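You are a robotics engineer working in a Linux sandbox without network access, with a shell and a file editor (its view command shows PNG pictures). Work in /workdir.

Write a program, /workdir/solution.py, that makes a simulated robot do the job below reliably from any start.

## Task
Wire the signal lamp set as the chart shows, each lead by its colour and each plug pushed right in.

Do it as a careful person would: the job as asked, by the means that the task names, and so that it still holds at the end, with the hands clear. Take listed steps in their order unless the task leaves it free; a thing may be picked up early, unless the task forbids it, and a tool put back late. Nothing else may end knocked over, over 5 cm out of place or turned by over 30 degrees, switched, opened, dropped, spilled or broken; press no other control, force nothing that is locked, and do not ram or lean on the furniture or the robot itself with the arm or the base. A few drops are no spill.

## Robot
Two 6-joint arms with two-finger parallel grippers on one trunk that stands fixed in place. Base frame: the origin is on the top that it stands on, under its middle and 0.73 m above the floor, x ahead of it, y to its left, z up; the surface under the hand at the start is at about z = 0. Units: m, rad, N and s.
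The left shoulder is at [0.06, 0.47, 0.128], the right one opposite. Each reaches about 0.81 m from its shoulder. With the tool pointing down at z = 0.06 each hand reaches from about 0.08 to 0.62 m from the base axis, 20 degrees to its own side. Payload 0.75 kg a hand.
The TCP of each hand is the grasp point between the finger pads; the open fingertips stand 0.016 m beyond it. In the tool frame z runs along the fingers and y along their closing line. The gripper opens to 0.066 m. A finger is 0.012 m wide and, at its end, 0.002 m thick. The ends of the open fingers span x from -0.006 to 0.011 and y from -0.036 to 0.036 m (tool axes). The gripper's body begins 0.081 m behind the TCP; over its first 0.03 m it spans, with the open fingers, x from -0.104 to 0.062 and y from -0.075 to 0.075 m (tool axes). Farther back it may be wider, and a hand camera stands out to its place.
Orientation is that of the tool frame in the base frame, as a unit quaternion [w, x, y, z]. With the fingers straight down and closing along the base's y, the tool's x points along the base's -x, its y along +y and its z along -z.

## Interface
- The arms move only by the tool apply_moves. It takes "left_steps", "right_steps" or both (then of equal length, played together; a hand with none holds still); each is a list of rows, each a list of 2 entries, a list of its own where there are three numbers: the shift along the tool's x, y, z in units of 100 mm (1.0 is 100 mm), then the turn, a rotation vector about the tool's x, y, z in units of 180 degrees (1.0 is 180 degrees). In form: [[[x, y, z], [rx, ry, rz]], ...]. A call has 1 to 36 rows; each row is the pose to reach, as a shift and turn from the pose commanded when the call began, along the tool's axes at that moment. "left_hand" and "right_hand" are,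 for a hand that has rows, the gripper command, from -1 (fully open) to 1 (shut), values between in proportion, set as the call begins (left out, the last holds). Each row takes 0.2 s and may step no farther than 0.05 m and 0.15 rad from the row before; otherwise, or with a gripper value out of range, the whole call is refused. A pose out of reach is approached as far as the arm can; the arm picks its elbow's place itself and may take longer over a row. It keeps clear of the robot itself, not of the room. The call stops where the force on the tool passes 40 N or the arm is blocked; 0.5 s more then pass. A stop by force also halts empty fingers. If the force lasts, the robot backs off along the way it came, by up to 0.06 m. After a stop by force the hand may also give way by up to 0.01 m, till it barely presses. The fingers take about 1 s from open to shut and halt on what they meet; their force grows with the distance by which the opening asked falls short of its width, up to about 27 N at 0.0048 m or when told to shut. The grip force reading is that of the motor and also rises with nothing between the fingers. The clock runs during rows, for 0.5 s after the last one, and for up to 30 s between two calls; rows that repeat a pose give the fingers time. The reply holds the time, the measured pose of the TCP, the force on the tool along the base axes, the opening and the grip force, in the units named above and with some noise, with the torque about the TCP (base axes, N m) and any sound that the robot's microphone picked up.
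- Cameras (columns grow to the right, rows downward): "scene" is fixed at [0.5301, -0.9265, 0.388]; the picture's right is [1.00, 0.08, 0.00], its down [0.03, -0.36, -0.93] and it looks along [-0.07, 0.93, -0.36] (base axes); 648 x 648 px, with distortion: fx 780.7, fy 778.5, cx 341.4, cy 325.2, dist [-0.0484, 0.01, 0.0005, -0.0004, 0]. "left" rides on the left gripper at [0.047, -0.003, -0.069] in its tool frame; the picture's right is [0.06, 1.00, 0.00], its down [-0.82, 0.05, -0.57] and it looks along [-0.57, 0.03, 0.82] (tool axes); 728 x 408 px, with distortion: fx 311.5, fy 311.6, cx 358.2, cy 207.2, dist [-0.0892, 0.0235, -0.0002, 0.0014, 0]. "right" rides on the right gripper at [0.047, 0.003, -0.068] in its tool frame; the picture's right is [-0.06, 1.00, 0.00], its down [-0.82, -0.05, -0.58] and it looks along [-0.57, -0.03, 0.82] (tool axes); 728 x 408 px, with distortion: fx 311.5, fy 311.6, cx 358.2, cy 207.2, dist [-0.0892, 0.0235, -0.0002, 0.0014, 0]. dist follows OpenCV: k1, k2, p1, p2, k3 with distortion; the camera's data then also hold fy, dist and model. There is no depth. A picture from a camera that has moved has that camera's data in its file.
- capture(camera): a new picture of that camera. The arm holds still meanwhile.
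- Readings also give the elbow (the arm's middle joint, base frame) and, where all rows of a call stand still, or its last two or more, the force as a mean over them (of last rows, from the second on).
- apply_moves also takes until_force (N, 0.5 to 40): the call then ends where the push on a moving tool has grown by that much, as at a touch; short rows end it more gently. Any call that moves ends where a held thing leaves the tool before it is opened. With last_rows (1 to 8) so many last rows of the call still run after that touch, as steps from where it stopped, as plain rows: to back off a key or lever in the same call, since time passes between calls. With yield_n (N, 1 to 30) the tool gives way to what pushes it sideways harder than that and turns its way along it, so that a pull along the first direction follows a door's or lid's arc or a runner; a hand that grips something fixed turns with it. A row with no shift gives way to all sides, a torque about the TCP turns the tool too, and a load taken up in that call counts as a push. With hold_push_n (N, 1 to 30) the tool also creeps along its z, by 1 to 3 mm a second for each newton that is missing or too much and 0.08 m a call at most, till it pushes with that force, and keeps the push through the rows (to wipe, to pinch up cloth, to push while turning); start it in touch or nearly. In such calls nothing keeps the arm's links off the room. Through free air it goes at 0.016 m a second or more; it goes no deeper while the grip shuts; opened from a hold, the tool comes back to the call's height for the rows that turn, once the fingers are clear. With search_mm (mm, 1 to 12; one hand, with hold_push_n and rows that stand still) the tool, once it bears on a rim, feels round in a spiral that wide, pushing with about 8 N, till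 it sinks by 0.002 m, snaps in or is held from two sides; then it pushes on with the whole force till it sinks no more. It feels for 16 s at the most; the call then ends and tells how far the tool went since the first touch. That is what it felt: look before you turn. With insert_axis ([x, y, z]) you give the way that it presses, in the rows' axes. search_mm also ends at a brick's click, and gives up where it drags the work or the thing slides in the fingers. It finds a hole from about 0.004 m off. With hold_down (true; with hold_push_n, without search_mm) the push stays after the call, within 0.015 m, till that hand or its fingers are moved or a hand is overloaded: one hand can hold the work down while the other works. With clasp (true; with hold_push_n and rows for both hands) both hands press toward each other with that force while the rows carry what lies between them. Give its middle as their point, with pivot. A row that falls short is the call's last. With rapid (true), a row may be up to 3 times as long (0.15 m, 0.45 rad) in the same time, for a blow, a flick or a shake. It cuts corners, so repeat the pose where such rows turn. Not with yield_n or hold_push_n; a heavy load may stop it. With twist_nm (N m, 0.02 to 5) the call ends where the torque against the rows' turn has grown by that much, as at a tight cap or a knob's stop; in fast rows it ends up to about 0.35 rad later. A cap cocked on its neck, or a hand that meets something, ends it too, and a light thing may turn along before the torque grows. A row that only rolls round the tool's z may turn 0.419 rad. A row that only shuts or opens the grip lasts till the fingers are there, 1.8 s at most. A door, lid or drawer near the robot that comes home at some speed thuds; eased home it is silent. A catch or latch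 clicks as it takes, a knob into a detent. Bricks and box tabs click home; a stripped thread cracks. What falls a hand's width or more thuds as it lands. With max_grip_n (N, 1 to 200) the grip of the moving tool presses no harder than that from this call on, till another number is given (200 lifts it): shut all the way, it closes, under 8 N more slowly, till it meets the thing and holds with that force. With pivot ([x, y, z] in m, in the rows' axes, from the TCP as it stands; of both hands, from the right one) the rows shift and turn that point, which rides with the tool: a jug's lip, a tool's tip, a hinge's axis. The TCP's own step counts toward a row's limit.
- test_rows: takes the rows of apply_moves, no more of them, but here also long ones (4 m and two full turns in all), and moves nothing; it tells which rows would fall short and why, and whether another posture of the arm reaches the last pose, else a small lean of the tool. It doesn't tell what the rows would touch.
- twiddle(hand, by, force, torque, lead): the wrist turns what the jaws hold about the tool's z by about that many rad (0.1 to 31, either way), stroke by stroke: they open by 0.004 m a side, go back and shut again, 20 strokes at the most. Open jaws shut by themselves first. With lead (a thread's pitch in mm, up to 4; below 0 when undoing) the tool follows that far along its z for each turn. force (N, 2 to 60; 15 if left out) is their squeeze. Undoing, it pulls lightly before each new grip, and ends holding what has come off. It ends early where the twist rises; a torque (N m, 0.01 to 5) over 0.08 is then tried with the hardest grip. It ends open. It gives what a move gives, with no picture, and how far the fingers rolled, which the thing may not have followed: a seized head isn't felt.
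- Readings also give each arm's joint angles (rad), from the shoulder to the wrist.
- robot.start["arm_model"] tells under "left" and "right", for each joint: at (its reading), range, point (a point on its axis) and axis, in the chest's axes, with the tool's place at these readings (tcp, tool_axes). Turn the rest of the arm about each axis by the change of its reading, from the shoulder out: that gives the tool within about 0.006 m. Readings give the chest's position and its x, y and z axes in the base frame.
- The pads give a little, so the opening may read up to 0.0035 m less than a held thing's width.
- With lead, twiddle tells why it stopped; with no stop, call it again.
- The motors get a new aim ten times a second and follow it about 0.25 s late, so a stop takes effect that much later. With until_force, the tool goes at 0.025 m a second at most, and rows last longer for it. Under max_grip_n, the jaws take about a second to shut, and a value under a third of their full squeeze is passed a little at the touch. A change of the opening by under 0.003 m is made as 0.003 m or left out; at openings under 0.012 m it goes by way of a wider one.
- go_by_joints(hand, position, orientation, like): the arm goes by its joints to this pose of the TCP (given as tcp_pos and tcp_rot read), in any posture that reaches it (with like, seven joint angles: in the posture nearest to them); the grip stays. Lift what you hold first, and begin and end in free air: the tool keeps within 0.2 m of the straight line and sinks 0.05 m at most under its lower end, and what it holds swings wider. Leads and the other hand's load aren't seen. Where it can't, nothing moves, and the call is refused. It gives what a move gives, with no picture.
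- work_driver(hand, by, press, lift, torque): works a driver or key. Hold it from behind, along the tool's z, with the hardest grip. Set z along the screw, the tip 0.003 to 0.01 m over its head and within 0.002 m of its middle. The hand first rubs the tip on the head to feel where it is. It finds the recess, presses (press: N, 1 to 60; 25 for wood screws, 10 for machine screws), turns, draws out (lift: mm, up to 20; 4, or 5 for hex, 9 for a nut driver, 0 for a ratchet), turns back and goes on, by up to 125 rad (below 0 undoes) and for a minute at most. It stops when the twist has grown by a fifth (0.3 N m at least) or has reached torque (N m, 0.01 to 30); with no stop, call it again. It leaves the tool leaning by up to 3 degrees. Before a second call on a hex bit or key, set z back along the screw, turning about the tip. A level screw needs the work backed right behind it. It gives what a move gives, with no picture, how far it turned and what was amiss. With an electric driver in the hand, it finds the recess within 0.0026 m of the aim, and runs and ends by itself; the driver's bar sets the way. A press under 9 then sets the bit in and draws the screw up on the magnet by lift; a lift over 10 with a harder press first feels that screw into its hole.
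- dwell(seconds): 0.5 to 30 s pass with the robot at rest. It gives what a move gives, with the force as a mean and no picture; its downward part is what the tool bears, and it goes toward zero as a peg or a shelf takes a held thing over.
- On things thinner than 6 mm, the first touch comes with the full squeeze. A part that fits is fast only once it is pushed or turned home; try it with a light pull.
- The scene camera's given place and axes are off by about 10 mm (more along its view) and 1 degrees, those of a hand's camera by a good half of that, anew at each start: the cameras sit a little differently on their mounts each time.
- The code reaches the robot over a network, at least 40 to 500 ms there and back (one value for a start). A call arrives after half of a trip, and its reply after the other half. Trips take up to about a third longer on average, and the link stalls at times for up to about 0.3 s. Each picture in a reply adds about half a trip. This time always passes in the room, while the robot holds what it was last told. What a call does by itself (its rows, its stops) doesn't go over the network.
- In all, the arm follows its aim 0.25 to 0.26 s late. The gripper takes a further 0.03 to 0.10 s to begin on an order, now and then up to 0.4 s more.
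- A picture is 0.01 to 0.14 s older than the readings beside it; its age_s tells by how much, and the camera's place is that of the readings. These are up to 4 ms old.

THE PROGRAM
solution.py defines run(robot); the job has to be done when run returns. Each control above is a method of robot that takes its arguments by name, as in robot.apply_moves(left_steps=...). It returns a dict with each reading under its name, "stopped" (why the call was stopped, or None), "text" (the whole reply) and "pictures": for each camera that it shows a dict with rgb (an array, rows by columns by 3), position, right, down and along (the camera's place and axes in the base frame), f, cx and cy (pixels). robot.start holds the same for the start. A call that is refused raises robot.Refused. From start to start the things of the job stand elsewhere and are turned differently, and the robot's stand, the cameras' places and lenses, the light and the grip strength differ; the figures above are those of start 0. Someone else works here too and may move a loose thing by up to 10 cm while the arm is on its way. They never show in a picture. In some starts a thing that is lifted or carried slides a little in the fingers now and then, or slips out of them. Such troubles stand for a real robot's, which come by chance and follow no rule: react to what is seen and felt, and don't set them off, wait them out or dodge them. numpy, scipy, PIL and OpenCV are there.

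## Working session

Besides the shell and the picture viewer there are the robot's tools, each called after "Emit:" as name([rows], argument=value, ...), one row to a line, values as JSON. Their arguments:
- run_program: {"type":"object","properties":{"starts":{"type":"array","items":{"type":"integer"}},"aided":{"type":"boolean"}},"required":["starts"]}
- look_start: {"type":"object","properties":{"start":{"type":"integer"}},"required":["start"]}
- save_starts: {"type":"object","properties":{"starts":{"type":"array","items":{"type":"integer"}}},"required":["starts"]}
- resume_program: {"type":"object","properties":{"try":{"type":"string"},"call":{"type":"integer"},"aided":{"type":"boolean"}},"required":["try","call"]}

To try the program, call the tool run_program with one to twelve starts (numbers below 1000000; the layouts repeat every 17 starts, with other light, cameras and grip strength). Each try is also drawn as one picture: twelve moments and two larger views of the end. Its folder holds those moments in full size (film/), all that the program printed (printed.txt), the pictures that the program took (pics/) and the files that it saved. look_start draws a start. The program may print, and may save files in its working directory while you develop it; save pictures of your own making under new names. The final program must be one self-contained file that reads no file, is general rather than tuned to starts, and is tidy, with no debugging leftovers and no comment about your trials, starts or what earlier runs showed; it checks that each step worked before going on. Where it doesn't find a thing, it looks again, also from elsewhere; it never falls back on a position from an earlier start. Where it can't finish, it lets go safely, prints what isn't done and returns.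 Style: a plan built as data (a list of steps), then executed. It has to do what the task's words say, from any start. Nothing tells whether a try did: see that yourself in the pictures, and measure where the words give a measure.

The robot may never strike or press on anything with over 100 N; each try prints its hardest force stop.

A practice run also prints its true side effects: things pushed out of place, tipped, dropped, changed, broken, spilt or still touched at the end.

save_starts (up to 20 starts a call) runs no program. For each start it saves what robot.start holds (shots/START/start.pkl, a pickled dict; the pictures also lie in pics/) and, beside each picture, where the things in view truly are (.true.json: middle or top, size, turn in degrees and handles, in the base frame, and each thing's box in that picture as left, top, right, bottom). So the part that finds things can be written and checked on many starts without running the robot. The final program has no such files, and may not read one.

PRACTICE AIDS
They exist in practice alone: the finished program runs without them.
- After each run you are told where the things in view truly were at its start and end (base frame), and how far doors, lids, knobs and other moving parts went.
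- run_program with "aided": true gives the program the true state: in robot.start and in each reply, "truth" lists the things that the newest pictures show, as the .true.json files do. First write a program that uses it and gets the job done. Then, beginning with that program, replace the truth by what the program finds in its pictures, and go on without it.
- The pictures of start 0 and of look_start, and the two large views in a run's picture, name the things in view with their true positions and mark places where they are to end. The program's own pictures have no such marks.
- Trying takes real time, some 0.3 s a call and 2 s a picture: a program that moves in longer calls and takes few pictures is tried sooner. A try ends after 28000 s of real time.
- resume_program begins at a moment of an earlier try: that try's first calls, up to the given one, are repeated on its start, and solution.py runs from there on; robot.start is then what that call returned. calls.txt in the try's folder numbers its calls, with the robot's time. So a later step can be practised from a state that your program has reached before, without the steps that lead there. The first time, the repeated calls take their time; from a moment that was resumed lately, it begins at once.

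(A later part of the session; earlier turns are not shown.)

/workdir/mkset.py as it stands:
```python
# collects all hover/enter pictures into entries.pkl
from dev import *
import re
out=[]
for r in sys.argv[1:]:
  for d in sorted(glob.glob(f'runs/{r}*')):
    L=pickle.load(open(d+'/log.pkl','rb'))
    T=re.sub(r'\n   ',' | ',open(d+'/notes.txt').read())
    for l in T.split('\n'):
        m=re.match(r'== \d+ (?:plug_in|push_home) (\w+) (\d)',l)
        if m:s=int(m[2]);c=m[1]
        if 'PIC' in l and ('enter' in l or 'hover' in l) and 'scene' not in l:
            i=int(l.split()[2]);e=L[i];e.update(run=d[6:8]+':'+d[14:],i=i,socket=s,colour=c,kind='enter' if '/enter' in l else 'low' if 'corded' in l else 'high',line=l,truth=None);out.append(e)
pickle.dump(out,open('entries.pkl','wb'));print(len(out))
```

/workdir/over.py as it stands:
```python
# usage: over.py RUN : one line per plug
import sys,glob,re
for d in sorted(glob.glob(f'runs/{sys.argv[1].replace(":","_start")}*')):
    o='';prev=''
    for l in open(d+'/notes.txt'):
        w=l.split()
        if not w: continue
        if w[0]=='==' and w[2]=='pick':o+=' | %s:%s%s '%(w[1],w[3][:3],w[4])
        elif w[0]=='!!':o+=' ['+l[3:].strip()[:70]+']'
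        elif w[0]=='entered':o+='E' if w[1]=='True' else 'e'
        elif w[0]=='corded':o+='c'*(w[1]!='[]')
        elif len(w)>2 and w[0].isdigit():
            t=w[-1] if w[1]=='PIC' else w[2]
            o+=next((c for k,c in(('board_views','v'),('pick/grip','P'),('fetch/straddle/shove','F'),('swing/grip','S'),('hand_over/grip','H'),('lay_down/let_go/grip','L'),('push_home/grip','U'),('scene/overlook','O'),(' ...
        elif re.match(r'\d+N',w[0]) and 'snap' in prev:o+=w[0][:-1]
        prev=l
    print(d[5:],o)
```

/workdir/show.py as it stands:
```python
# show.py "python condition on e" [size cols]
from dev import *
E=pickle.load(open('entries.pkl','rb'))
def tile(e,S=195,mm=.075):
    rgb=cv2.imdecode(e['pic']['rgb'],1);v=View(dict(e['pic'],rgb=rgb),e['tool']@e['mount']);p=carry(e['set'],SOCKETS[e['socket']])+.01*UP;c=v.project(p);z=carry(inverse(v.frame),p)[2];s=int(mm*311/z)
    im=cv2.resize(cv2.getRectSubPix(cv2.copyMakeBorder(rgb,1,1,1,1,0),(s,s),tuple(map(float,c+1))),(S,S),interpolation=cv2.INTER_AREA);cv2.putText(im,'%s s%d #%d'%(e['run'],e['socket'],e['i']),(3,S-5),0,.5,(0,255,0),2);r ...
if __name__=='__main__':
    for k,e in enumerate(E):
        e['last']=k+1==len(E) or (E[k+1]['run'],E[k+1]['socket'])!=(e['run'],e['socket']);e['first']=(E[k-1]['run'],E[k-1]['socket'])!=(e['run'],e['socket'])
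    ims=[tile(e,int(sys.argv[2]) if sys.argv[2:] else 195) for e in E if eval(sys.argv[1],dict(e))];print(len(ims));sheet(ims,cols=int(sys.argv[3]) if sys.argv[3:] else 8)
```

```bash
cd /workdir && cat src/f_job.py | sed -n 400,790p
```

```text
        """Lays the held plug on the board, turned to suit this hand or pointing about as it does."""
        def poses(spot, heading):
            lying = Plug(spot + (BODY_RADIUS + 0.004) * UP, aim(heading, 90)[:, 2])
            return [holding(lying, -across(heading), gripped(BODY_MIDDLE, np.clip(hand.held.angle, 55, 110)))]

        wish = INWARD * hand.sign if turned else heading_of(np.cross(UP, hand.tool[:3, 1]))
        tool = self.free_spot(hand, colour, poses, wish)[0]
        lowest = min(carry(tool, hand.held.at(place))[2] for place in (0, PLUG_END))
        tool[2, 3] += max(BOARD_Z + 0.006 - lowest, 0)
        hand.travel(pose(0.025 * UP) @ tool)
        hand.move(tool, step=0.006, touching=True)
        self.lying[colour].append(hand.held.moved(hand.tool))
        hand.let_go(ASIDE)
        hand.move(hand.raised(hand.tool, 0.1))

    def bring(self, hand, colour, tool):
        """Carries a plug along the front of the board, which keeps its cord ahead of the sockets."""
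        first, last = (carry(inverse(self.bench.set) @ each, PAD)[1] for each in (hand.tool, tool))
        stops = [hand.raised(hand.tool, 0.1)]
        for share in np.linspace(0, 1, int(abs(first - last) / 0.08) + 1, endpoint=False):
            y = first + share * (last - first)
            place = carry(self.bench.set, [np.interp(abs(y), *LANE), y, 0.12])
            between = hand.linkage.between(hand.tool, tool, share)
            q = hand.linkage.joints(hand.leaned(put(PAD, place, between[:3, :3])))
            if self.tether(colour, place) < 1:
                stops.append(hand.linkage.tool([*q[:5], hand.linkage.joints(between)[5]]))
        hand.move(*(stop for stop in stops if hand.slack(stop) > 0), tool)

    def meeting(self, giver, taker, colour, socket, wanted):
        """The giver's pose for a handover ahead of the set, the taker coming from the plug's other side."""
        options = []
        ahead = carry(self.bench.set, SOCKETS[socket] + [0.11, 0, 0.07])
        for x, y, z, heading, tilt, lean in grid(np.arange(0.42, 0.61, 0.02), span(0.12, 0.03), [0.12, 0.15, 0.18],
                                                 [75, 90, 105], [35, 45, 55], [0, 15, 30]):
            place = np.array([x, y, z])
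            cost = (np.abs(place - ahead) @ [150, 40, 50] + 0.1 * abs(tilt - 40) + 0.1 * lean
                    + self.tether(colour, place + 0.02 * UP))
            options.append((cost, put(PAD, place, turn([0, -np.radians(lean), 0]) @ aim(-heading * taker.sign, tilt))))

        def giving(taking):
            return holding(wanted.moved(taking), -taking[:3, 1], giver.held)

        def strain(taking):
            backed = giving(taking) @ pose([0, 0, -0.045])
            return self.bench.strain(taker, taking, 0.045) + max(self.bench.strain(giver, giving(taking), 0.04),
                                                                 self.bench.strain(giver, backed, 0.04))

        taking = thriftiest(options, strain)[1]
        return None if taking is None else giving(taking)

    def back_away(self, hand):
        """Takes a hand off a plug and along the front of the board, on its side so that the cord slides off it."""
        backed, roll = hand.tool @ pose([0, 0, -0.04]), turn(hand.sign * np.pi / 2 * UP)
        rolled = put(PAD, carry(backed, PAD) + 0.01 * UP, aim(heading_of(backed[:3, 2]), 55) @ roll)
        aside = put(PAD, carry(self.bench.set, [0.18, 0.27 * hand.sign, 0.17]), aim(-40 * hand.sign, 35) @ roll)
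        hand.move(backed, hand.leaned(rolled), hand.leaned(aside))
        self.park(hand)

    def hand_over(self, giver, taker, colour, socket):
        """Passes the plug to the other hand, which must shut on it and nothing else. Tells whether it did."""
        def taking(back):
            return holding(giver.held.moved(giver.tool), -giver.tool[:3, 1], wanted) @ pose([0, 0, -back])

        wanted = second_hold(giver.held)
        giving = wanted and self.meeting(giver, taker, colour, socket, wanted)
        if giving is None:
            return False
        self.park(taker)
        self.bring(giver, colour, giving)
        way = [taker.linkage.drawn_in(taking(0.12))]
        for _ in range(2):
            self.check_grip(giver, colour)
            wanted = second_hold(giver.held) or wanted
            taker.move(*way, taking(0.04), width=0.045)
            self.bench.observe(taker, taker.look())
            taker.move(taking(0.008), step=0.012)
            taker.settle(PAD, carry(taking(0), PAD), 0.0017, tries=4)
            taker.grip(0)
            if taker.has_body and taker.width < giver.width + 0.0012:
                break
            taker.grip(0.045)
            way = []
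        else:
            taker.move(taker.linkage.drawn_in(taking(0.12)))
            self.park(taker)
            return False
        passed = giver.held.moved(inverse(taker.tool) @ giver.tool)
        taker.held = gripped(passed.from_tip(PAD), passed.angle)
        giver.let_go(0.04)
        self.back_away(giver)
        self.check_grip(taker, colour)
        return True

    def make_upright(self, colour, socket):
        """Gets the plug into the hand that is to plug it in, held by its rear and nearly along the fingers."""
        if socket in self.bench.filled:
            return
        swung = False
        for attempt in range(7):
            hand = self.holder()
            suits = self.suits(hand, socket)
            usable = suits and 0.027 < hand.held.from_tip(PAD) < 0.048 and 0 < hand.held.angle < STEEPEST
            cost = self.plugging(hand, socket, hand.held)[0]
            if usable and (hand.held.angle > UPRIGHT + 11 + attempt or hand.held.angle < UPRIGHT - 2 and cost > 40):
                self.swing(hand, colour)
                swung = True
            elif usable and np.isfinite(cost):
                if swung and colour not in self.bench.filled.values():
                    self.turn_out(hand)
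                return
            elif suits or not self.hand_over(hand, self.other(hand), colour, socket):
                self.lay_down(hand, colour, turned=suits)
                self.pick(colour, socket)
        raise Trouble("the plug sits badly in the fingers")

    def slant(self, hand, socket):
        """The way from a socket along which a hand comes in, so that no joint has to turn back against its friction."""
        inward = unit((hand.linkage.shoulder - self.bench.socket(socket)) * LEVEL)
        return UP + 0.35 * inward + 0.35 * hand.sign * np.cross(inward, UP)

    def hover(self, hand, colour, socket, line, heights):
        """Comes down toward the socket, looking at each height. Gives the colours of cords across the pin."""
        bench, slant = self.bench, self.slant(hand, socket)
        for height in heights:
            hand.move(pose(height * slant) @ holding(bench.seated(socket, 0.002), line, hand.held), step=0.01)
            view = hand.look()
            hand.held = hand.find_held(view, colour)
            if not bench.observe(hand, view):
                self.scene()
            if bench.shifted:
                raise Trouble("the set is not where it was")
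        frame = hand.tool @ hand.held.frame([0, 1, 0])
        return [each for each in {colour, *bench.filled.values()}
                if cord_across_pin(view, each, frame, bench.socket(socket), RING_COLOURS[socket])]

    def enter(self, hand, colour, socket, beyond):
        """Lowers the pin into the socket's mouth, aiming so far beyond it. Tells whether it went in."""
        tip, mouth = hand.held.at(0), self.bench.socket(socket) + beyond * np.cross(hand.tool[:3, 1], UP)
        hand.shift(tip, mouth + 0.002 * UP + 0.004 * self.slant(hand, socket))
        hand.settle(tip, mouth + 0.002 * UP, 0.0012, tries=2)
        if np.linalg.norm(carry(hand.tool, tip) - mouth) > 0.009:
            raise Trouble("the way to the socket is blocked")
        for push in (2, 2, 4, 6):
            if carry(hand.tool, tip)[2] > SET_Z - 0.0035:
                hand.shove(tip, mouth, push)
        view = hand.look()
        seen = carry(hand.tool, hand.find_held(view, colour).at(0))
        self.bench.observe(hand, view)
        return carry(hand.tool, tip)[2] < SET_Z - 0.0025 and np.linalg.norm((seen - mouth) * LEVEL) < 0.005

    def draw_out(self, hand, socket):
        """Lifts the pin straight off the socket's mouth. Tells whether it came free."""
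        tip, mouth = hand.held.at(0), self.bench.socket(socket)
        for pull in (2, 3, 5, 7):
            if carry(hand.tool, tip)[2] < SET_Z - 0.001:
                hand.shove(tip, mouth, -pull)
        if carry(hand.tool, tip)[2] < SET_Z - 0.002:
            return False
        hand.shift(tip, mouth + 0.012 * UP)
        return True

    def press_in(self, hand, socket, pushes, enough):
        """Pushes the plug down, harder each time, till it snaps or the hand is deep enough; seats it and lets go."""
        def depth():
            return SET_Z + from_tip - carry(hand.tool, point)[2]

        from_tip, mouth = hand.held.from_tip(PAD), self.bench.socket(socket)
        point, outward = hand.held.at(from_tip), unit((mouth - hand.linkage.shoulder) * LEVEL)
        for push, sway in pushes:
            hand.shove(point, mouth + 0.001 * sway * outward, push)
            if socket in self.home or push >= FIRM_PUSHES[0][0] and depth() > enough:
                break
        if socket in self.home and depth() < OVERRUN:
            hand.shove(point, mouth, min(push + 5, 32))
        hand.let_up()
        hand.let_go(0.02)
        self.bench.loosen(0.001)

    def plug_in(self, colour, socket):
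        """Comes in low from the front and puts the plug in far enough for it to stand.

        Where its own cord crosses the pin, the plug is lifted out over it and comes down behind it.
        Another cord is pushed back with the pin, which is then lifted out of its bight.
        """
        hand, bench = self.holder(), self.bench
        if socket in bench.filled:
            return
        self.park(self.other(hand))
        self.scene()
        self.follow_set()
        line = self.plugging(hand, socket, hand.held)[1]

        def over(ahead, gap):
            return hand.leaned(pose(ahead * bench.set[:3, 0]) @ holding(bench.seated(socket, gap), line, hand.held))

        self.bring(hand, colour, over(0.08, 0.02))
        hand.socket = socket
        heights, lifts, aims = (0.018, 0.009), [0.08, 0.1, 0.08, 0.06], list(AIMS)
        while aims:
            cords = self.hover(hand, colour, socket, line, heights)
            if cords and lifts:
                lift, heights = lifts.pop(0), (0.018, 0.009)
                way = ([(0, lift), (-0.02, lift), (-0.02, 0.025)] if colour in cords
                       else [(-0.018, 0.012), (-0.012, lift / 2), (0, lift / 2)])
                hand.move(*(over(*stop) for stop in way), step=0.015)
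            elif not self.enter(hand, colour, socket, 0.001 * aims.pop(0)) and self.draw_out(hand, socket):
                heights = (0.009,)
            else:
                break
        else:
            raise Trouble("the pin did not find the socket")
        bench.filled[socket] = colour
        self.press_in(hand, socket, LIGHT_PUSHES, STEADY)
        if socket in self.home:
            self.leave(hand)

    def take_sleeve(self, hand, socket, leaning):
        """Shuts the fingers on a standing plug's sleeve, and rights it if it leans.

        Their opening tells the sleeve from the body and from the cord.
        """
        standing = self.bench.seated(socket, -STANDING)
        point, place = gripped(SLEEVE, UPRIGHT, 0.005 if leaning else 0).at(SLEEVE), (leaning or standing).at(SLEEVE)
        for _ in range(4):
            hand.shift(point, place)
            hand.settle(point, place, 0.002, tries=1)
            height = carry(hand.tool, point)[2]
            if height > place[2] + 0.002 and hand.force[2] > 7:
                raise Trouble("the fingers have come down on something")
            hand.grip(0)
            if hand.width < 0.0005:
                break
            if 0.003 < hand.width < 0.007:
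                if leaning:
                    hand.shift(point, standing.at(SLEEVE + 0.003))
                hand.held = standing.moved(inverse(hand.tool))
                return
            place[2] = height + (0.004 if hand.width > 0.003 else -0.004)
            hand.grip(0.02)
        raise Trouble("the fingers missed the standing plug")

    def push_home(self, colour, socket):
        """Takes the standing plug by its sleeve, which bears a harder push than its smooth body does."""
        bench = self.bench
        if socket in self.home:
            return
        if socket not in bench.filled:
            raise Trouble("no plug stands in the socket")
        sleeve, leaning = bench.seated(socket, -STANDING).at(SLEEVE), None
        hand = min(self.hands, key=lambda hand: np.linalg.norm(carry(hand.tool, PAD) - sleeve))
        if bench.shifted or np.linalg.norm(carry(hand.tool, PAD) - sleeve) > 0.05:
            hand, leaning = self.return_to(colour, socket)
        self.take_sleeve(hand, socket, leaning)
        self.press_in(hand, socket, FIRM_PUSHES, OVERRUN)
        self.leave(hand)
        if socket not in self.home:
            raise Trouble("the plug did not snap home")

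    def leave(self, hand):
        hand.move(hand.tool @ pose([0, 0, -0.06]))
        self.park(hand)

    def return_to(self, colour, socket):
        """Brings a hand back to a socket where a plug was left standing, and makes sure that it does.

        Gives the hand and, if looks from two sides show that the plug leans, its pose.
        """
        bench, held, views = self.bench, gripped(SLEEVE, UPRIGHT), []
        hand = min(self.hands, key=lambda hand: self.plugging(hand, socket, held)[0])
        line, standing = self.plugging(hand, socket, held)[1], bench.seated(socket, -STANDING)

        def taking(back, turned=0.0):
            return holding(standing, turn(turned * UP) @ line, held) @ pose([0, 0, -back])

        self.put_down()
        self.park(self.other(hand))
        aside = min(taking(0.04, -0.6), taking(0.04, 0.6), key=lambda tool: bench.strain(hand, tool, ASIDE))
        for tool in (hand.leaned(aside), taking(0.03)):
            hand.travel(tool, width=ASIDE)
            views.append(hand.look())
            bench.observe(hand, views[-1])
        seen = find_standing(views, colour, bench.socket(socket))
        leaning = seen if seen.score > 0.65 and np.linalg.norm(seen.axis * LEVEL) > 0.14 else None
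        if seen.score < 0.38:
            del bench.filled[socket]
            self.home.discard(socket)
            raise Trouble(f"the {colour} plug does not stand in {SOCKET_NAMES[socket]}")
        if socket not in self.home:
            shift = pose((leaning or bench.seated(socket, -STANDING)).at(SLEEVE) - standing.at(SLEEVE))
            hand.socket = socket
            hand.move(shift @ taking(0.03), shift @ taking(0.008), step=0.008, width=0.02)
        return hand, leaning

    def inspect(self):
        """Makes sure that each plug still stands; one that doesn't show from above is looked at closely."""
        self.put_down()
        view = next(self.board_views([carry(self.bench.set, SOCKETS.mean(axis=0))]))
        for socket, colour in list(self.bench.filled.items()):
            if not stands(view, colour, self.bench.socket(socket)):
                self.return_to(colour, socket)

    def recover(self):
        """After trouble: lifts the hands and opens the empty ones. The set may have been moved."""
        self.troubled, self.bench.shifted = False, True
        seated = [self.bench.seated(socket).at(0) for socket in self.bench.filled]
        for hand in self.hands:
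            if hand.held and any(np.linalg.norm(hand.held.moved(hand.tool).at(0) - tip) < PIN for tip in seated):
                hand.held = None
            if hand.width < 0.02:
                hand.grip(0 if hand.held else 0.024)
            hand.move(hand.raised(hand.tool, 0.12))

    def put_down(self):
        if self.holder():
            self.lay_down(self.holder(), self.carried)

    def stand_clear(self):
        for hand in self.hands:
            if hand.held:
                hand.let_go(ASIDE)
            self.park(hand)


# ----------------------------------------------------------------- the plan

Step = namedtuple("Step", "aim actions arguments tries")

SURVEY = [Step("find the set and read the chart", ["find_set", "read_chart"], (), 3)]
CLEAR_UP = [Step("lay down what is still held", ["put_down"], (), 3),
            Step("take the hands away", ["stand_clear"], (), 3)]


def wiring_plan(wiring):
    """Fills sockets before cords come to hang over them.

    Leads that span a few sockets go first, from the middle of the row outward; then those that span none;
    last a long one, outer end first.
    """
    def turn_for(socket):
        length = np.ptp([other for other, colour in enumerate(wiring) if colour == wiring[socket]])
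        return length > 4, length == 1, abs(socket - 3.5) * (-1 if length > 4 else 1)

    plan = []
    for socket in sorted(range(len(wiring)), key=turn_for):
        colour, name = wiring[socket], SOCKET_NAMES[socket]
        plan += [Step(f"put a {colour} plug into {name}", ["pick", "make_upright", "plug_in"], (colour, socket), 5),
                 Step(f"push the {colour} plug in {name} right in", ["push_home"], (colour, socket), 3)]
    return plan + [Step("see that all plugs have stayed in", ["inspect"], (), 1)]


def execute(job, step):
    """Carries out a step, beginning it anew after trouble. Tells whether it was done."""
    for _ in range(step.tries):
        try:
            if job.troubled:
                job.recover()
            for action in step.actions:
                getattr(job, action)(*step.arguments)
            return True
        except Exception as trouble:
            print(f"Trying to {step.aim}: {trouble}")
            job.troubled = True
    return False


def work_through(job, plan, rounds=1):
    """Goes through a plan till each step is done; a step that is done already takes no action."""
    for _ in range(rounds):
        undone = [step for step in plan if not execute(job, step)]
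        if not undone:
            return True
    for step in undone:
        print(f"NOT DONE: {step.aim}")
    return False


def run(robot):
    job = Job(robot)
    done = work_through(job, SURVEY) and work_through(job, wiring_plan(job.wiring), rounds=4)
    work_through(job, CLEAR_UP)
    print("All plugs are in and have snapped home." if done else "NOT DONE: the set is not fully wired")
```

```bash
cd /workdir; python mkset.py 058; python show.py "(run,socket) in(('58:195',6),('58:197',0))" 220 7
```

```text
372
14
```

View /workdir/v/a.png

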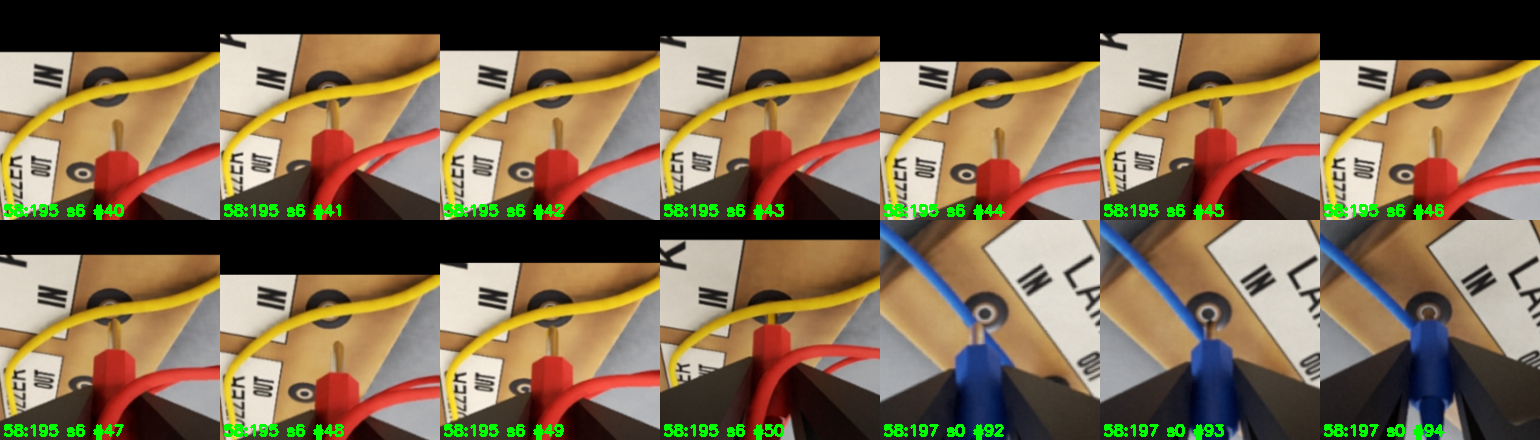

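```bash
cd /workdir && python over.py 058; ls runs | tail -15; ls runs/058*195*
```

```text
058_start187  | 21:red3 vPSE13 | 66:yel4 vPScE [the plug did not snap home]RR17 | 153:red6 vPHE17 | 210:yel7 vPSE25 | 264:bla2 vPHE13 | 309:bla1 vPHE17 | 360:blu0 vPSE11 | 404:blu5 vPScccccE17v
058_start188  | 21:red3 vPScE11 | 69:yel4 vPSE13 | 123:red6 vPHE17 | 174:yel7 vPSE13 | 216:bla2 vPHE13 | 261:bla1 vPHE | 305:blu0 vPSE13 | 349:blu5 vPHcccccE13v
058_start189  | 24:red3 vPHE20 | 76:yel4 vPSE11 | 121:red6 vPHE17 | 171:yel7 vPSE17 | 220:bla2 vPHE13 | 269:bla1 vvvvvvPL | 297:bla1 vPHE20 | 349:blu0 vPSE17 | 401:blu5 vPHE13v
058_start191  | 21:red3 vPSE13 | 73:yel4 vPSE20 | 126:red6 vPHE11 | 169:yel7 vPSE13 | 219:bla2 vPHE11 | 263:bla1 vPHE23 | 316:blu0 vPSE17 | 368:blu5 vPHE25v
058_start192  | 21:red3 vPSScE11 | 81:yel4 vPScE17 | 138:red6 vPHE13 | 183:yel7 vPSSSE20 | 254:bla2 vPHE20 | 307:bla1 vPL | 324:bla1 vPHE20 | 376:blu0 vPSE11 | 420:blu5 vPHE17v
058_start195  | 23:red3 vPSE20 | 76:yel4 vPScE17 | 133:red6 vPHccccE24 | 206:yel7 vPSE20 | 257:bla2 vPHE13 | 305:bla1 vvvvvvvvPL | 344:bla1 vvvPHE23 | 402:blu0 vPSeeeE13 | 487:blu5 vPHE20v
058_start196  | 21:red3 vPScE11 | 71:yel4 vPScE20 | 129:red6 vPHE13 | 175:yel7 vPSE17 | 226:bla2 vPHE13 | 273:bla1 vPHE13 | 318:blu0 vPSE11 | 361:blu5 vPHcE13v
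058_start197  | 21:red3 vPScE27 | 85:yel4 vPScE23 | 148:red6 vPHeE13 | 205:yel7 vPSE13 | 249:bla2 vPHE27 | 309:bla1 vPHE25 | 365:blu0 vPSE27 | 425:blu5 vPHccE13v
058_start198  | 23:red3 vPSE13 | 77:yel4 vPScE17 | 135:red6 vPHE20 | 187:yel7 vPSSE20 | 248:bla2 vPHE20 | 303:bla1 vvPHE11 | 349:blu0 vPSE20 | 401:blu5 vPHE13v
058_start199  | 21:red3 vPSSE24 | 87:yel4 vPHeE20 | 151:red6 vPHE13 | 205:yel7 vPSE13 | 248:bla2 vPHE17 | 301:bla1 vPHE11 | 344:blu0 vPSE20 | 396:blu5 vPHcccccE13v
058_start201  | 21:red3 vPSE11 | 65:yel4 vPScE25 | 125:red6 vPHeE13 | 181:yel7 vPSE17 | 229:bla2 vPHE13 | 274:bla1 vPHE13 | 319:blu0 vPSE17 | 370:blu5 vPHcE24v
058_start211  | 21:red3 vPSSceE17 | 100:yel4 vPSE11 | 144:red6 vPHE17 | 196:yel7 vPSE11 | 238:bla2 vPHE13 | 288:bla1 vPL | 304:bla1 vvPHE13 | 353:blu0 vPSE13 | 402:blu5 vPHcccE13v
057_start184
057_start186
057_start194
058_start187
058_start188
058_start189
058_start191
058_start192
058_start195
058_start196
058_start197
058_start198
058_start199
058_start201
058_start211
calls.txt
film
film.png
log.pkl
moves.pkl
notes.txt
pics
printed.txt
solution.py
states.pkl
```

```bash
cd /workdir; cat dev.py; cat src/x_log.py; cat src/x_main.py
```

```text
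import glob,pickle,sys,json
for f in sorted(glob.glob('/workdir/src/[a-w]_*.py')): exec(open(f).read())
np.set_printoptions(precision=4,suppress=True,linewidth=200)
def load(d):
    if isinstance(d,int): d=glob.glob(f'/workdir/runs/{d:03d}_*')[0]
    L=[]
    for f in sorted(glob.glob(d+'/log*.pkl')): L+=pickle.load(open(f,'rb'))
    for e in L: e['pic']['rgb']=cv2.imdecode(e['pic']['rgb'],1)
    return L
def sheet(ims,name='v/a.png',cols=2,scale=1):
    ims=[np.ascontiguousarray(i).astype('u1') for i in ims]
    h=max(i.shape[0] for i in ims);w=max(i.shape[1] for i in ims)
    ims=[cv2.copyMakeBorder(i,0,h-i.shape[0],0,w-i.shape[1],0) for i in ims]
    while len(ims)%cols: ims.append(ims[0]*0)
    o=np.vstack([np.hstack(ims[i:i+cols]) for i in range(0,len(ims),cols)])
    if scale!=1:o=cv2.resize(o,None,fx=scale,fy=scale,interpolation=cv2.INTER_AREA if scale<1 else cv2.INTER_CUBIC)
    cv2.imwrite('/workdir/'+name,o[:,:,::-1])
def draw(im,v,plug,z=1,col=(0,255,0)):
    (p,n),seen,fits,_=plug.dbg
    for a,b,s,f in zip(p,n,seen,fits):cv2.line(im,tuple(((a+.5)*z-.5).clip(-99,9999).round().astype(int)),tuple(((a+.5)*z-.5+4*b).clip(-99,9999).round().astype(int)),col if f else (255,0,255) if s else (0,0,255))
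def crop(v,plug,z=3,w=110,h=140):
    im=cv2.resize(v.rgb,None,fx=z,fy=z,interpolation=cv2.INTER_CUBIC).clip(0,255).astype('u1');draw(im,v,plug,z)
    c=v.project(plug.at(.027));return cv2.getRectSubPix(im,(int(w*z),int(h*z)),tuple(float(round(x*z)) for x in c))
def things(s):
    T={}
    for f in glob.glob(f'/workdir/shots/{s%17}/pics/*.true.json'):
        for t in json.load(open(f))['things']: T[t['name']]=t
    return T
def frame_of(t): return pose([*t['centre'][:2],0],turn([0,0,np.radians(t['yaw']-90)]))
def shot(s): return pickle.load(open(f'/workdir/shots/{s}/start.pkl','rb'))
def dots(v,pts,im=None,col=(0,255,0)):
    im=v.rgb.clip(0,255).astype('u1') if im is None else im
    for p in v.project(pts):cv2.circle(im,tuple(p.clip(-9,999).round().astype(int)),0,col,-1)
    return im
def angle_between(a, b):
    return np.degrees(np.arccos(np.clip(unit(a) @ unit(b), -1, 1)))


def wrap(degrees):
    return (degrees + 180) % 360 - 180




def angle_between(a, b):
    return np.degrees(np.arccos(np.clip(unit(a) @ unit(b), -1, 1)))


def wrap(degrees):
    return (degrees + 180) % 360 - 180




import pickle, inspect, time, traceback
from copy import deepcopy
np.set_printoptions(precision=4,suppress=True,linewidth=200)
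class Abort(BaseException):pass
TROUBLES=[];MOST=14;LOG=[];MOVES=[];STATES={};NOTES=[];J=[None];COL=[None]
def say(*a): NOTES.append(' '.join(str(x) for x in a))
class Spy:
    def __init__(s,r,n=0): s.r=r;s.start=r.start;s.Refused=r.Refused;s.n=n;s.clock=0
    def capture(s,camera):
        J[0] and keep(J[0]);r=s.r.capture(camera=camera);s.n+=1;d=dict(r['pictures'][camera]);d['rgb']=cv2.imencode('.jpg',d['rgb'],[cv2.IMWRITE_JPEG_QUALITY,97,cv2.IMWRITE_JPEG_SAMPLING_FACTOR,cv2.IMWRITE_JPEG_SAMPLING_FACTOR_444])[1]
        e=dict(cam=camera,pic=d,truth=r.get('truth'),tag=tag(),n=s.n)
        if J[0]:
            e.update(set=J[0].bench.set,filled=dict(J[0].bench.filled))
            for h in J[0].hands:
                if h.side==camera:e.update(read=h.read,tool=h.tool,width=h.width,mount=h.mount,given=h.given,held=h.held and (h.held.middle,h.held.axis))
        LOG.append(e);say(s.n,'PIC',len(LOG)-1,camera,e['tag']);return r
    def apply_moves(s,**k):
        J[0] and keep(J[0]);r=s.r.apply_moves(**k);s.n+=1;h='left' if 'left_steps' in k else 'right';s.clock=r['clock']
        MOVES.append(dict(n=s.n,side=h,tag=tag(),args=k,reply={a:b for a,b in r.items() if a.startswith(h) or a=='clock'}))
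        ex=[l[:150] for l in r['text'].split('\n') if not l.startswith(('left_','right_','chest','clock','left joints','right joints','stops so far'))]
        say(s.n,h[0],tag(),len(k[h+'_steps']),r[h+'_tcp_pos'],'F',r[h+'_ft_force'],'w',r[h+'_grip_width'],round(r[h+'_gripper_force']),*ex);return r
def tag():
    f=inspect.currentframe().f_back.f_back;o=[]
    while f and f.f_code.co_name not in('main','run'):o.append(f.f_code.co_name);f=f.f_back
    return '/'.join(n for n in o[::-1] if n not in('play','follow','capture','look','w','move','execute','attempt','<genexpr>','trace','apply_moves'))
def spy(cls,name,after):
    f=getattr(cls,name) if cls else globals()[name]
    def w(*a,**k):
        r=f(*a,**k);after(r,*a,**k);return r
    setattr(cls,name,w) if cls else globals().__setitem__(name,w)
TS=[None]
def truth_of(col,p):
    for e in LOG:
        for x in e['truth'] or []:
            if x['name']=='signal lamp set':TS[0]=pose([*x['centre'][:2],0],turn([0,0,np.radians(x['yaw']-90)]))
    T=[x for x in LOG[-1]['truth'] or [] if x['name']==col+' plug']
    if not T or TS[0] is None:return 'tilt %.0f'%angle_between(p.axis,-UP)
    p=p.moved(TS[0]@inverse(J[0].bench.set))
    x=min(T,key=lambda x:np.linalg.norm(x['centre']-p.at(.0285)))
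    return 'err %s tilt %.0f/%s z%s'%(((p.at(.0285)-x['centre'])*1e3).round(1),angle_between(p.axis,-UP),x['tilt'],x['centre'][2])
_tr=Hand.trace
def trace(h,pt,pl,**k):
    q=h.linkage.joints(h.read);l=h.lead[:3]/FRICTION[:3];want=(pl[-1]-carry(h.tool,pt))@np.linalg.inv(h.linkage.levers(q,pt)[:3]);_tr(h,pt,pl,**k)
    say('   off',((carry(h.tool,pt)-pl[-1])*1e3).round(1))
Hand.trace=trace
spy(Hand,'shove',lambda r,h,pt,pl,f:say('   %dN'%f,((carry(h.tool,pt)-pl)*1e3).round(1)))
spy(Job,'choose_plug',lambda r,j,*a:say('   pick',r[0].side,r[2],'q',np.degrees(r[0].linkage.joints(r[3])).round(),'lean %.0f'%np.degrees(np.arcsin(r[3][2,1]))))
def hs(p): return '%.1f@%.0f d%.1f s%.2f'%(p.from_tip(PAD)*1e3,p.angle,(p.middle-PAD)@np.cross([0,1,0],p.axis)*1e3,p.score)
spy(None,'find_held',lambda r,v,c,e:say('   held',hs(e),'->',hs(r)))
spy(Job,'check_grip',lambda r,j,h,c,*a,**k:h.held and say('   grip',r,truth_of(c,h.held.moved(h.tool)),'tip',(carry(inverse(j.bench.set)@h.tool,h.held.at(0))*1e3).round(1)))
spy(Job,'loose_plugs',lambda r,j,v,c,*a,**k:[say('   ',c,(1e3*carry(inverse(j.bench.set),p.middle)).round().astype(int),'h%.0f s%.2f'%(heading_of(p.axis),p.score)) for p in r if c==COL[0]])
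spy(None,'find_standing',lambda r,v,c,s:say('   standing %.2f'%r.score,truth_of(c,r),[(x['tilt'],x['centre'][2]) for x in LOG[-1]['truth'] or [] if x['name']==c+' plug' and np.linalg.norm(x['centre']-s)<.04]))
spy(Job,'enter',lambda r,*a:say('   entered',r))
spy(Job,'hover',lambda r,j,h,c,*a:say('   corded',r,truth_of(c,h.held.moved(h.tool))))
_learn=Bench.learn
def learn(b,h,v,s):
    d=0 if b.set is None else ((s.pivot-carry(b.set@inverse(s.frame),s.pivot))*1e3).round(1)
    _learn(b,h,v,s);say('   face %d/%d'%(s.hits,s.misses),d,'set',b.state[:2],round(np.degrees(b.state[2]),1),np.degrees(h.offsets).round(1))
Bench.learn=learn
def keep(job):
    STATES[job.robot.n]=deepcopy(dict(job={k:v for k,v in vars(job).items() if k not in('robot','hands','bench')},bench={k:v for k,v in vars(job.bench).items() if k!='hands'},hands=[{k:v for k,v in vars(h).items() if k not in('robot','linkage','model','text')} for h in job.hands]))
def plain(x):
    if isinstance(x,Plug):return 'Plug(%s,%s,%r)'%(x.middle.tolist(),x.axis.tolist(),float(x.score))
    if isinstance(x,np.ndarray):return 'np.array(%s)'%x.tolist()
    if isinstance(x,np.generic):return repr(x.item())
    if isinstance(x,dict):return '{'+','.join(plain(k)+':'+plain(v) for k,v in x.items())+'}'
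    if isinstance(x,(list,tuple)):return '['+','.join(map(plain,x))+']'
    return repr(x)
def step(name):
    f=getattr(Job,name)
    def w(j,*a):
        COL[0]=a and a[0];keep(j);say('==',j.robot.n,name,*a)
        try: return f(j,*a)
        except Trouble as t:
            say('!!',t);print(j.robot.n,end=' ');TROUBLES.append(t)
            if len(TROUBLES)>=MOST:raise Abort(str(t))
            raise
        except Exception as t:
            say('!! BUG',t);print(traceback.format_exc()[-700:]);TROUBLES.append(t)
            if len(TROUBLES)>=MOST:raise Abort(str(t))
            raise
    setattr(Job,name,w)
for n in('find_set','read_chart','pick','make_upright','plug_in','push_home','inspect','recover'):step(n)
_init=Job.__init__
def init(j,r):
    _init(j,r);J[0]=j
    if RESTORE:
        vars(j).update(RESTORE['job']);vars(j.bench).update(RESTORE['bench'])
        for h,d in zip(j.hands,RESTORE['hands']):vars(h).update(d);h.home=j.home
Job.__init__=init
RESTORE=None;AT=0;main=run
def run(robot):
    try: main(Spy(robot,AT))
    except (Exception,Abort): print(traceback.format_exc()[-600 if len(TROUBLES)<MOST else -90:])
    finally:
        pickle.dump(LOG,open('log.pkl','wb'));pickle.dump(MOVES,open('moves.pkl','wb'));open('notes.txt','w').write('\n'.join(NOTES)+'\n');pickle.dump({k:plain(v) for k,v in STATES.items()},open('states.pkl','wb'))
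        print('home',J[0].home,'filled',len(J[0].bench.filled),'pics',len(LOG))
_ex=execute;UNTIL=None
def execute(job,step):
    if RESTORE and job.wiring and (step in SURVEY or step.arguments and step.arguments[1] in job.home):return True
    r=_ex(job,step)
    if UNTIL in job.home:TROUBLES.extend([0]*MOST);raise Abort('done')
    return r
DROP=0;RNG=[None];DROPS=[]
_am=Spy.apply_moves
def apply_moves(s,**k):
    r=_am(s,**k);side='left' if 'left_steps' in k else 'right';h=J[0].hands[side=='right'];t=MOVES[-1]['tag']
    if RNG[0] is None:RNG[0]=np.random.default_rng(int(1e4*s.start['left_tcp_pos'][0])+int(LOG[0]['pic']['f']*100))
    if h.held and r[side+'_grip_width']>.009 and not r['stopped'] and len(DROPS)<4 and not any(w in t for w in('shove','grip','bear','let_up','lay_down')) and RNG[0].random()<DROP:
        DROPS.append(t);say('!! DROP',t);print('DROP',t.split('/')[-2:],end=' ');z=[[[0,0,0],[0,0,0]]]
        _am(s,**{side+'_steps':z,side+'_hand':0.4});r=_am(s,**{side+'_steps':z,side+'_hand':1})
    return r
Spy.apply_moves=apply_moves
```

```bash
cd /workdir && cat src/c_plug.py
```

```text
# --------------------------------------------------------- seeing the plugs

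COLOURS = ("red", "black", "yellow", "blue")
PIN, BODY_END, PLUG_END = 0.017, 0.045, 0.057       # along the plug, from the pin's tip
BODY_MIDDLE = (PIN + BODY_END) / 2
BODY_RADIUS, CORD_RADIUS = 0.006, 0.002
# The eight-sided body, the sleeve, the pin and the cord's start, as rings: place and radius.
PLUG_PARTS = ([(PIN, 0.0054), (0.018, 0.0065), (BODY_END, 0.0065), (0.048, 0.0043)],
              [(0.048, 0.0035), (PLUG_END, 0.0027)],
              [(0.0, 0.0005), (0.0018, 0.002), (PIN, 0.002)],
              [(PLUG_END, 0.0024), (0.065, 0.003)])


class Plug:
    """A plug's pose: the middle of its body and the way its pin points."""

    def __init__(self, middle, axis, score=0.0):
        self.middle, self.axis, self.score = np.asarray(middle, float), unit(axis), score

    def at(self, from_tip):
        return self.middle + (BODY_MIDDLE - from_tip) * self.axis

    def moved(self, frame):
        return Plug(carry(frame, self.middle), frame[:3, :3] @ self.axis, self.score)

    def from_tip(self, point):
        return BODY_MIDDLE - (point - self.middle) @ self.axis

    def frame(self, across):
        x = unit(np.cross(across, self.axis))
        return pose(self.middle, np.column_stack([x, np.cross(self.axis, x), self.axis]))

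    @property
    def angle(self):
        """Of a plug in tool axes: the degrees from the fingers' line to the pin, toward the camera."""
        return np.degrees(np.arctan2(self.axis[0], self.axis[2]))

    @property
    def depth(self):
        """Of a plug in tool axes: how far its axis lies from the pads' middle, toward the camera."""
        return (self.middle - PAD) @ np.cross([0, 1, 0], self.axis)


def gripped(from_tip, angle, deeper=0.0):
    """A plug in tool axes, held so far from its tip and at that angle to the fingers."""
    axis = turn([0, np.radians(angle), 0]) @ UP
    return Plug(PAD + (from_tip - BODY_MIDDLE) * axis + deeper * np.cross([0, 1, 0], axis), axis)


def holding(plug, across, held):
    """The tool pose that holds a plug in this way, the fingers closing along a given line."""
    return plug.frame(across) @ inverse(held.frame([0, 1, 0]))


def likeness(rgb, colour, ease=1.0):
    """How much each pixel looks like a lead of this colour, from 0 to 1; with more ease, paler ones count."""
    r, g, b = np.moveaxis(rgb, -1, 0)
    if colour == "red":
        return ramp(ease * (r - g - np.abs(g - b)) / (r + g + 20), 0.08, 0.25)
    if colour == "blue":
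        return ramp(ease * (b - r) / (b + r + 20), 0.18, 0.34)
    if colour == "yellow":
        return ramp(ease * (g - b - 0.9 * np.abs(r - g)) / (g + b + 20), 0.2, 0.36)
    return ramp(-rgb.max(axis=-1) / ease, -112, -80)


TINTS = {"red": (0.8, -1.2, 0), "blue": (-1, 0, 1), "yellow": (0, 0.6, -1.2), "black": (-0.4, -0.4, -0.2)}


def plug_probes():
    """Places in and round a plug's picture: from the tip, sideways, and the part each belongs to."""
    parts = [grid(np.linspace(PIN + 0.002, BODY_END - 0.001, 8), [-0.0046, -0.002, 0.002, 0.0046]),
             grid(np.linspace(0.049, 0.061, 4), [0.0]),
             grid(np.linspace(PIN + 0.002, BODY_END, 6), [-0.0085, 0.0085]),
             grid([0.004, 0.009], [-0.004, 0.0, 0.004]),
             grid([0.052, 0.056], [-0.006, 0.006]),
             grid([0.004, 0.007, 0.01, 0.013], [0.0])]
    return np.vstack(parts), np.repeat(np.arange(len(parts)), [len(part) for part in parts])


PLUG_PROBES = plug_probes()


def match_plugs(view, like, middles, axes):
    """For each candidate pose of a plug, how well its colour and its bright pin bear it out (1 at best)."""
    places, part = PLUG_PROBES
    members = np.eye(6)[part]
    shine = ramp(cv2.morphologyEx(blur(view.rgb.min(axis=2), 1.0), cv2.MORPH_TOPHAT, disc(7)), 8, 25)
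    image = np.dstack([like * view.clear, shine * view.clear, view.clear])
    scores = []
    for i in range(0, len(middles), 4000):
        middle, axis = middles[i:i + 4000, None], axes[i:i + 4000, None]
        side = unit(np.cross(middle - view.frame[:3, 3], axis))
        points = middle + (BODY_MIDDLE - places[:, :1]) * axis + places[:, 1:] * side
        alike, bright, weight = np.moveaxis(sample(image, view.project(points)), -1, 0)
        values = np.where(part == 5, bright, alike) + (1 - weight) * np.where(part < 2, 0.4, 0.15)
        scores.append(values @ members / members.sum(axis=0) @ [0.63, 0.2, -0.5, -0.3, -0.25, 0.17])
    return np.concatenate(scores)


def corners_of(rings):
    """The corners of an eight-sided body in a plug's frame."""
    angles = np.radians(np.arange(22.5, 360, 45))
    return np.array([[r * np.cos(a), r * np.sin(a), BODY_MIDDLE - at] for at, r in rings for a in angles])


def silhouette(view, frame):
    """Points on a plug's outline in its own frame, points a little farther round, and which are the pin's."""
    hulls = []
    for corners in map(corners_of, PLUG_PARTS):
        pixels = view.project(carry(frame, corners)).astype(np.float32)
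        order = cv2.convexHull(pixels, returnPoints=False).ravel()
        hulls.append((corners[order], pixels[order]))
    rows = []
    for part, (corners, pixels) in enumerate(hulls[:3]):
        others = [hull[1] for hull in hulls if hull[1] is not pixels]
        for i in range(len(corners)):
            step, seen_step = corners[i] - corners[i - 1], pixels[i] - pixels[i - 1]
            count = int(np.sqrt(np.linalg.norm(seen_step)) + 0.3) * (np.linalg.norm(seen_step) > 2)
            for share in (np.arange(count) + 0.5) / max(count, 1):
                pixel = (pixels[i - 1] + share * seen_step).tolist()
                if all(cv2.pointPolygonTest(other, pixel, True) < -1 for other in others):
                    rows.append((corners[i - 1] + share * step, corners[i], part == 2))
    return map(np.array, zip(*rows))


def fit_plug(view, colour, frame, spread, reaches=(5, 3, 2, 2)):
    """Fits a plug to the picture's edges, from a guess of its frame that is good to the spread."""
    soft = blur(view.rgb, 0.7)
    change = np.zeros(6)
    for some in (reaches[:2], reaches[2:]):
        points, onward, on_pin = silhouette(view, frame @ nudge(change))

        def outline(change):
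            placed = frame @ nudge(change)
            pixels = view.project(carry(placed, points))
            return pixels, sideways(pixels, view.project(carry(placed, onward)))

        def field(probes):
            rgb = sample(soft, probes)
            mirrored = np.linalg.norm(rgb - rgb[:, -1:], axis=2)
            return np.where(on_pin[:, None], 0.6 * mirrored, rgb @ TINTS[colour])

        change, seen, fits = fit_outline(field, view.clear, outline, np.zeros(6), spread, some, 12, change)
    return Plug([0, 0, 0], UP, np.sum(seen & fits) / max(np.sum(seen), 12)).moved(frame @ nudge(change))


def ridges(view, like, height, radii):
    """Level poses, in all headings, along the middle of what is alike and about so thick."""
    thickness = cv2.distanceTransform((like * view.clear > 0.5).astype(np.uint8), cv2.DIST_L2, 5)
    pixels = np.argwhere((thickness > 1.3) & (thickness > 0.85 * ndimage.maximum_filter(thickness, 7)))[:, ::-1]
    places = view.at_height(pixels, height) if len(pixels) else np.zeros((0, 3))
    pixel = carry(inverse(view.frame), places)[:, 2] / view.focal[0]
    radius = thickness[pixels[:, 1], pixels[:, 0]] * pixel * (pixel < 0.0022)
    places = np.unique(np.round(places[(radius > radii[0]) & (radius < radii[1])] / 0.002), axis=0) * 0.002
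    ways = np.array([turn(angle * UP)[0] for angle in np.radians(np.arange(0, 360, 10))])
    return np.repeat(places, len(ways), axis=0), np.tile(ways, (len(places), 1))


def match_cords(view, like, middles, axes):
    """For each candidate pose of a short piece of cord, how well its colour bears it out (1 at best)."""
    probes = grid(span(0.016, 0.004), [-0.006, 0, 0.006])
    points = middles[:, None] + probes[:, :1] * axes[:, None] + probes[:, 1:] * np.cross(UP, axes)[:, None]
    return sample(like * view.clear, view.project(points)) @ np.tile([-1, 1, -1], 9) / 9


def likenesses(view, colour):
    """Pictures of the likeness to a colour at several eases, which allow for shade and glare."""
    eases = (0.62, 0.8, 1, 1.43) if colour == "black" else (1, 1.7)
    return [likeness(blur(view.rgb, 0.7), colour, ease) for ease in eases]


def lead_mask(view, colour):
    return cv2.morphologyEx(likeness(blur(view.rgb, 0.7), colour).round(), cv2.MORPH_OPEN, disc(2))


def candidates(view, colour, height, radii, match):
    """Level poses of a thing of a colour, and their scores."""
    found = [([UP], [UP], [0.0])]
    for like in likenesses(view, colour):
        middles, axes = ridges(view, like, height, radii)
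        if len(middles):
            found.append((middles, axes, match(view, like, middles, axes)))
    return map(np.concatenate, zip(*found))


def find_cords(view, colour, height):
    """Short straight pieces of a cord of a colour, as if they lay at a height."""
    middles, axes, scores = candidates(view, colour, height, (0.0008, 0.0036), match_cords)
    found = []
    while scores.max() > 0.7:
        found.append(Plug(middles[scores.argmax()], axes[scores.argmax()], scores.max()))
        scores[np.linalg.norm(middles - found[-1].middle, axis=1) < 0.02] = -1
    return found


def fit_lying(view, colour, middle, axis, score):
    plug = fit_plug(view, colour, Plug(middle, axis).frame(UP), [0.004, 0.002, 0.004, 0.05, 0.15, 0.1])
    plug.score = min(score, plug.score + 0.25)
    return plug


def find_plugs(view, colour, height, least=0.55):
    """The plugs of a colour that lie about level at a height."""
    middles, axes, scores = candidates(view, colour, height, (0.0038, 0.011), match_plugs)
    found = []
    while len(found) < 4 and scores.max() > least:
        middle, axis, score = middles[scores.argmax()], axes[scores.argmax()], scores.max()
        scores[np.linalg.norm(middles - middle, axis=1) < 0.011] = -1
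        scores[(np.linalg.norm(np.cross(middles - middle, axis), axis=1) < 0.008)
               & (np.abs((middles - middle) @ axis) < 0.025)] = -1
        plug = fit_lying(view, colour, middle, axis, score)
        if plug.score > least:
            found.append(plug)
    return found


def find_again(view, colour, plug):
    """A lying plug from closer by, either way round, or None if it isn't about where it was seen."""
    turns = span(0.35, 0.0875)
    changes = grid(span(0.021, 0.0015), span(0.021, 0.0015), np.r_[turns, turns + np.pi])
    middles, axes = plug.middle + changes * LEVEL, Rotation.from_rotvec(changes * UP).apply(unit(plug.axis * LEVEL))
    scores = np.max([match_plugs(view, like, middles, axes) for like in likenesses(view, colour)], axis=0)
    plug = fit_lying(view, colour, middles[scores.argmax()], axes[scores.argmax()], scores.max())
    return plug if plug.score > 0.55 else None


def find_held(view, colour, expected):
    """The plug between the fingers, seen in tool axes; it may have slid or turned since it was."""
    def surprise(plug):
        return (4 * abs(plug.from_tip(PAD) - expected.from_tip(PAD)) + 0.003 * abs(plug.angle - expected.angle)
                + 10 * abs(plug.depth - expected.depth))

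    first = expected.frame([0, 1, 0])
    slips = grid(span(0.0045, 0.0015), span(0.016, 0.001), span(0.72, 0.06))
    frames = np.array([nudge([*(first[:3, :3] @ [x, 0, z]), 0, angle, 0], PAD) @ first for x, z, angle in slips])
    points, onward, on_pin = silhouette(view, first)
    pixels, farther = (view.project(each @ frames[:, :3, :3].transpose(0, 2, 1) + frames[:, None, :3, 3])
                       for each in (points, onward))
    image = np.dstack([blur(view.rgb, 1.0), view.clear])
    inner, outer = (sample(image, pixels + away * sideways(pixels, farther)) for away in (-2.5, 2.5))
    steps, shown = (inner - outer)[..., :3], inner[..., 3] * outer[..., 3]
    contrast = np.where(on_pin, 0.6 * np.linalg.norm(steps, axis=2), steps @ TINTS[colour])
    scores = np.mean(shown * ramp(contrast, 5, 40) + 0.5 * (1 - shown), axis=1) - np.abs(slips) @ [5, 2, 0.1]
    guesses = [first]
    for _ in range(6):
        guesses.append(frames[scores.argmax()])
        scores[np.abs(pixels - pixels[scores.argmax()]).max(axis=(1, 2)) < 5] = -9
    fits = [fit_plug(view, colour, guess, [0.003, 0.001, 0.003, 0.02, 0.07, 0.1], (4, 3, 2, 2)) for guess in guesses]
    best = max(fits, key=lambda plug: plug.score - surprise(plug))
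    unmoved = fit_plug(view, colour, first, [1e-4, 2e-4, 1e-4, 0.005, 0.002, 0.1], (3, 2, 2))
    return best if best.score > max(0.5, min(expected.score, unmoved.score + 0.1)) else expected


def stands(view, colour, socket):
    """Whether a plug may stand in a socket: its colour is not plainly missing there."""
    side = unit(np.cross(socket - view.frame[:3, 3], UP))
    probes = grid(span(0.004, 0.001), np.arange(0.006, 0.028, 0.002))
    pixels = view.project(socket + (probes[:, :1] + span(0.004, 0.002)[:, None, None]) * side + probes[:, 1:] * UP)
    unlike = view.clear * (1 - np.max(likenesses(view, colour)[:3], axis=0))
    return sample(unlike, pixels).mean(axis=1).min() < 0.75


def find_standing(views, colour, socket):
    """The likeliest pose of a plug in a socket; the less of its pin is in, the farther it may lean."""
    ways = grid(span(0.6, 0.03), span(0.6, 0.03), np.arange(0.003, PIN + 0.001, 0.002))
    ways = ways[np.linalg.norm(ways[:, :2], axis=1) * ways[:, 2] < 0.0022]
    axes = unit(ways * LEVEL - UP)
    middles = socket + (ways[:, 2:] - BODY_MIDDLE) * axes
    scores = np.mean([np.max([match_plugs(view, like, middles, axes) for like in likenesses(view, colour)], axis=0)
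                      for view in views], axis=0)
    best = scores > scores.max() - 0.02
    return Plug(middles[best].mean(axis=0), axes[best].mean(axis=0), scores.max())


def cord_across_pin(view, colour, frame, socket, ring_colour):
    """Whether a cord of a colour crosses the pin of a plug in this frame, where it could be trapped.

    A cord that looks much thinner than the pin lies well beyond it.
    """
    ring = carry(Plug(socket + BODY_MIDDLE * UP, -UP).frame([0, 1, 0]), corners_of([(-0.001, RING), (0.002, RING)]))
    body, pin, near = (carry(frame, corners_of(rings)) for rings in (*PLUG_PARTS[::2], [(0.004, RING), (PIN, RING)]))
    cord = lead_mask(view, colour) * view.clear * (1 - view.covered(body, 2))
    pixel = carry(inverse(view.frame), pin)[:, 2].mean() / view.focal[0]
    radii = pixel * cv2.distanceTransform(cord.astype(np.uint8), cv2.DIST_L2, 5)
    beside = radii * view.covered(near, 10) * (1 - view.covered(pin, 3))
    if colour == ring_colour:
        beside *= 1 - view.covered(ring, 3)
    sides = np.hsplit(beside, [int(view.project(pin)[:, 0].mean())])
    return (np.sum(cord * view.covered(pin, 4)) > 10 and min(map(np.count_nonzero, sides)) > 25
            and beside.max() > 0.72 * CORD_RADIUS)


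def hide_plug(view, plug):
    view.hide(carry(plug.frame([0.6, 0.64, 0.48]), grid([-0.007, 0.007], [-0.007, 0.007], [-0.026, 0.015])))
```

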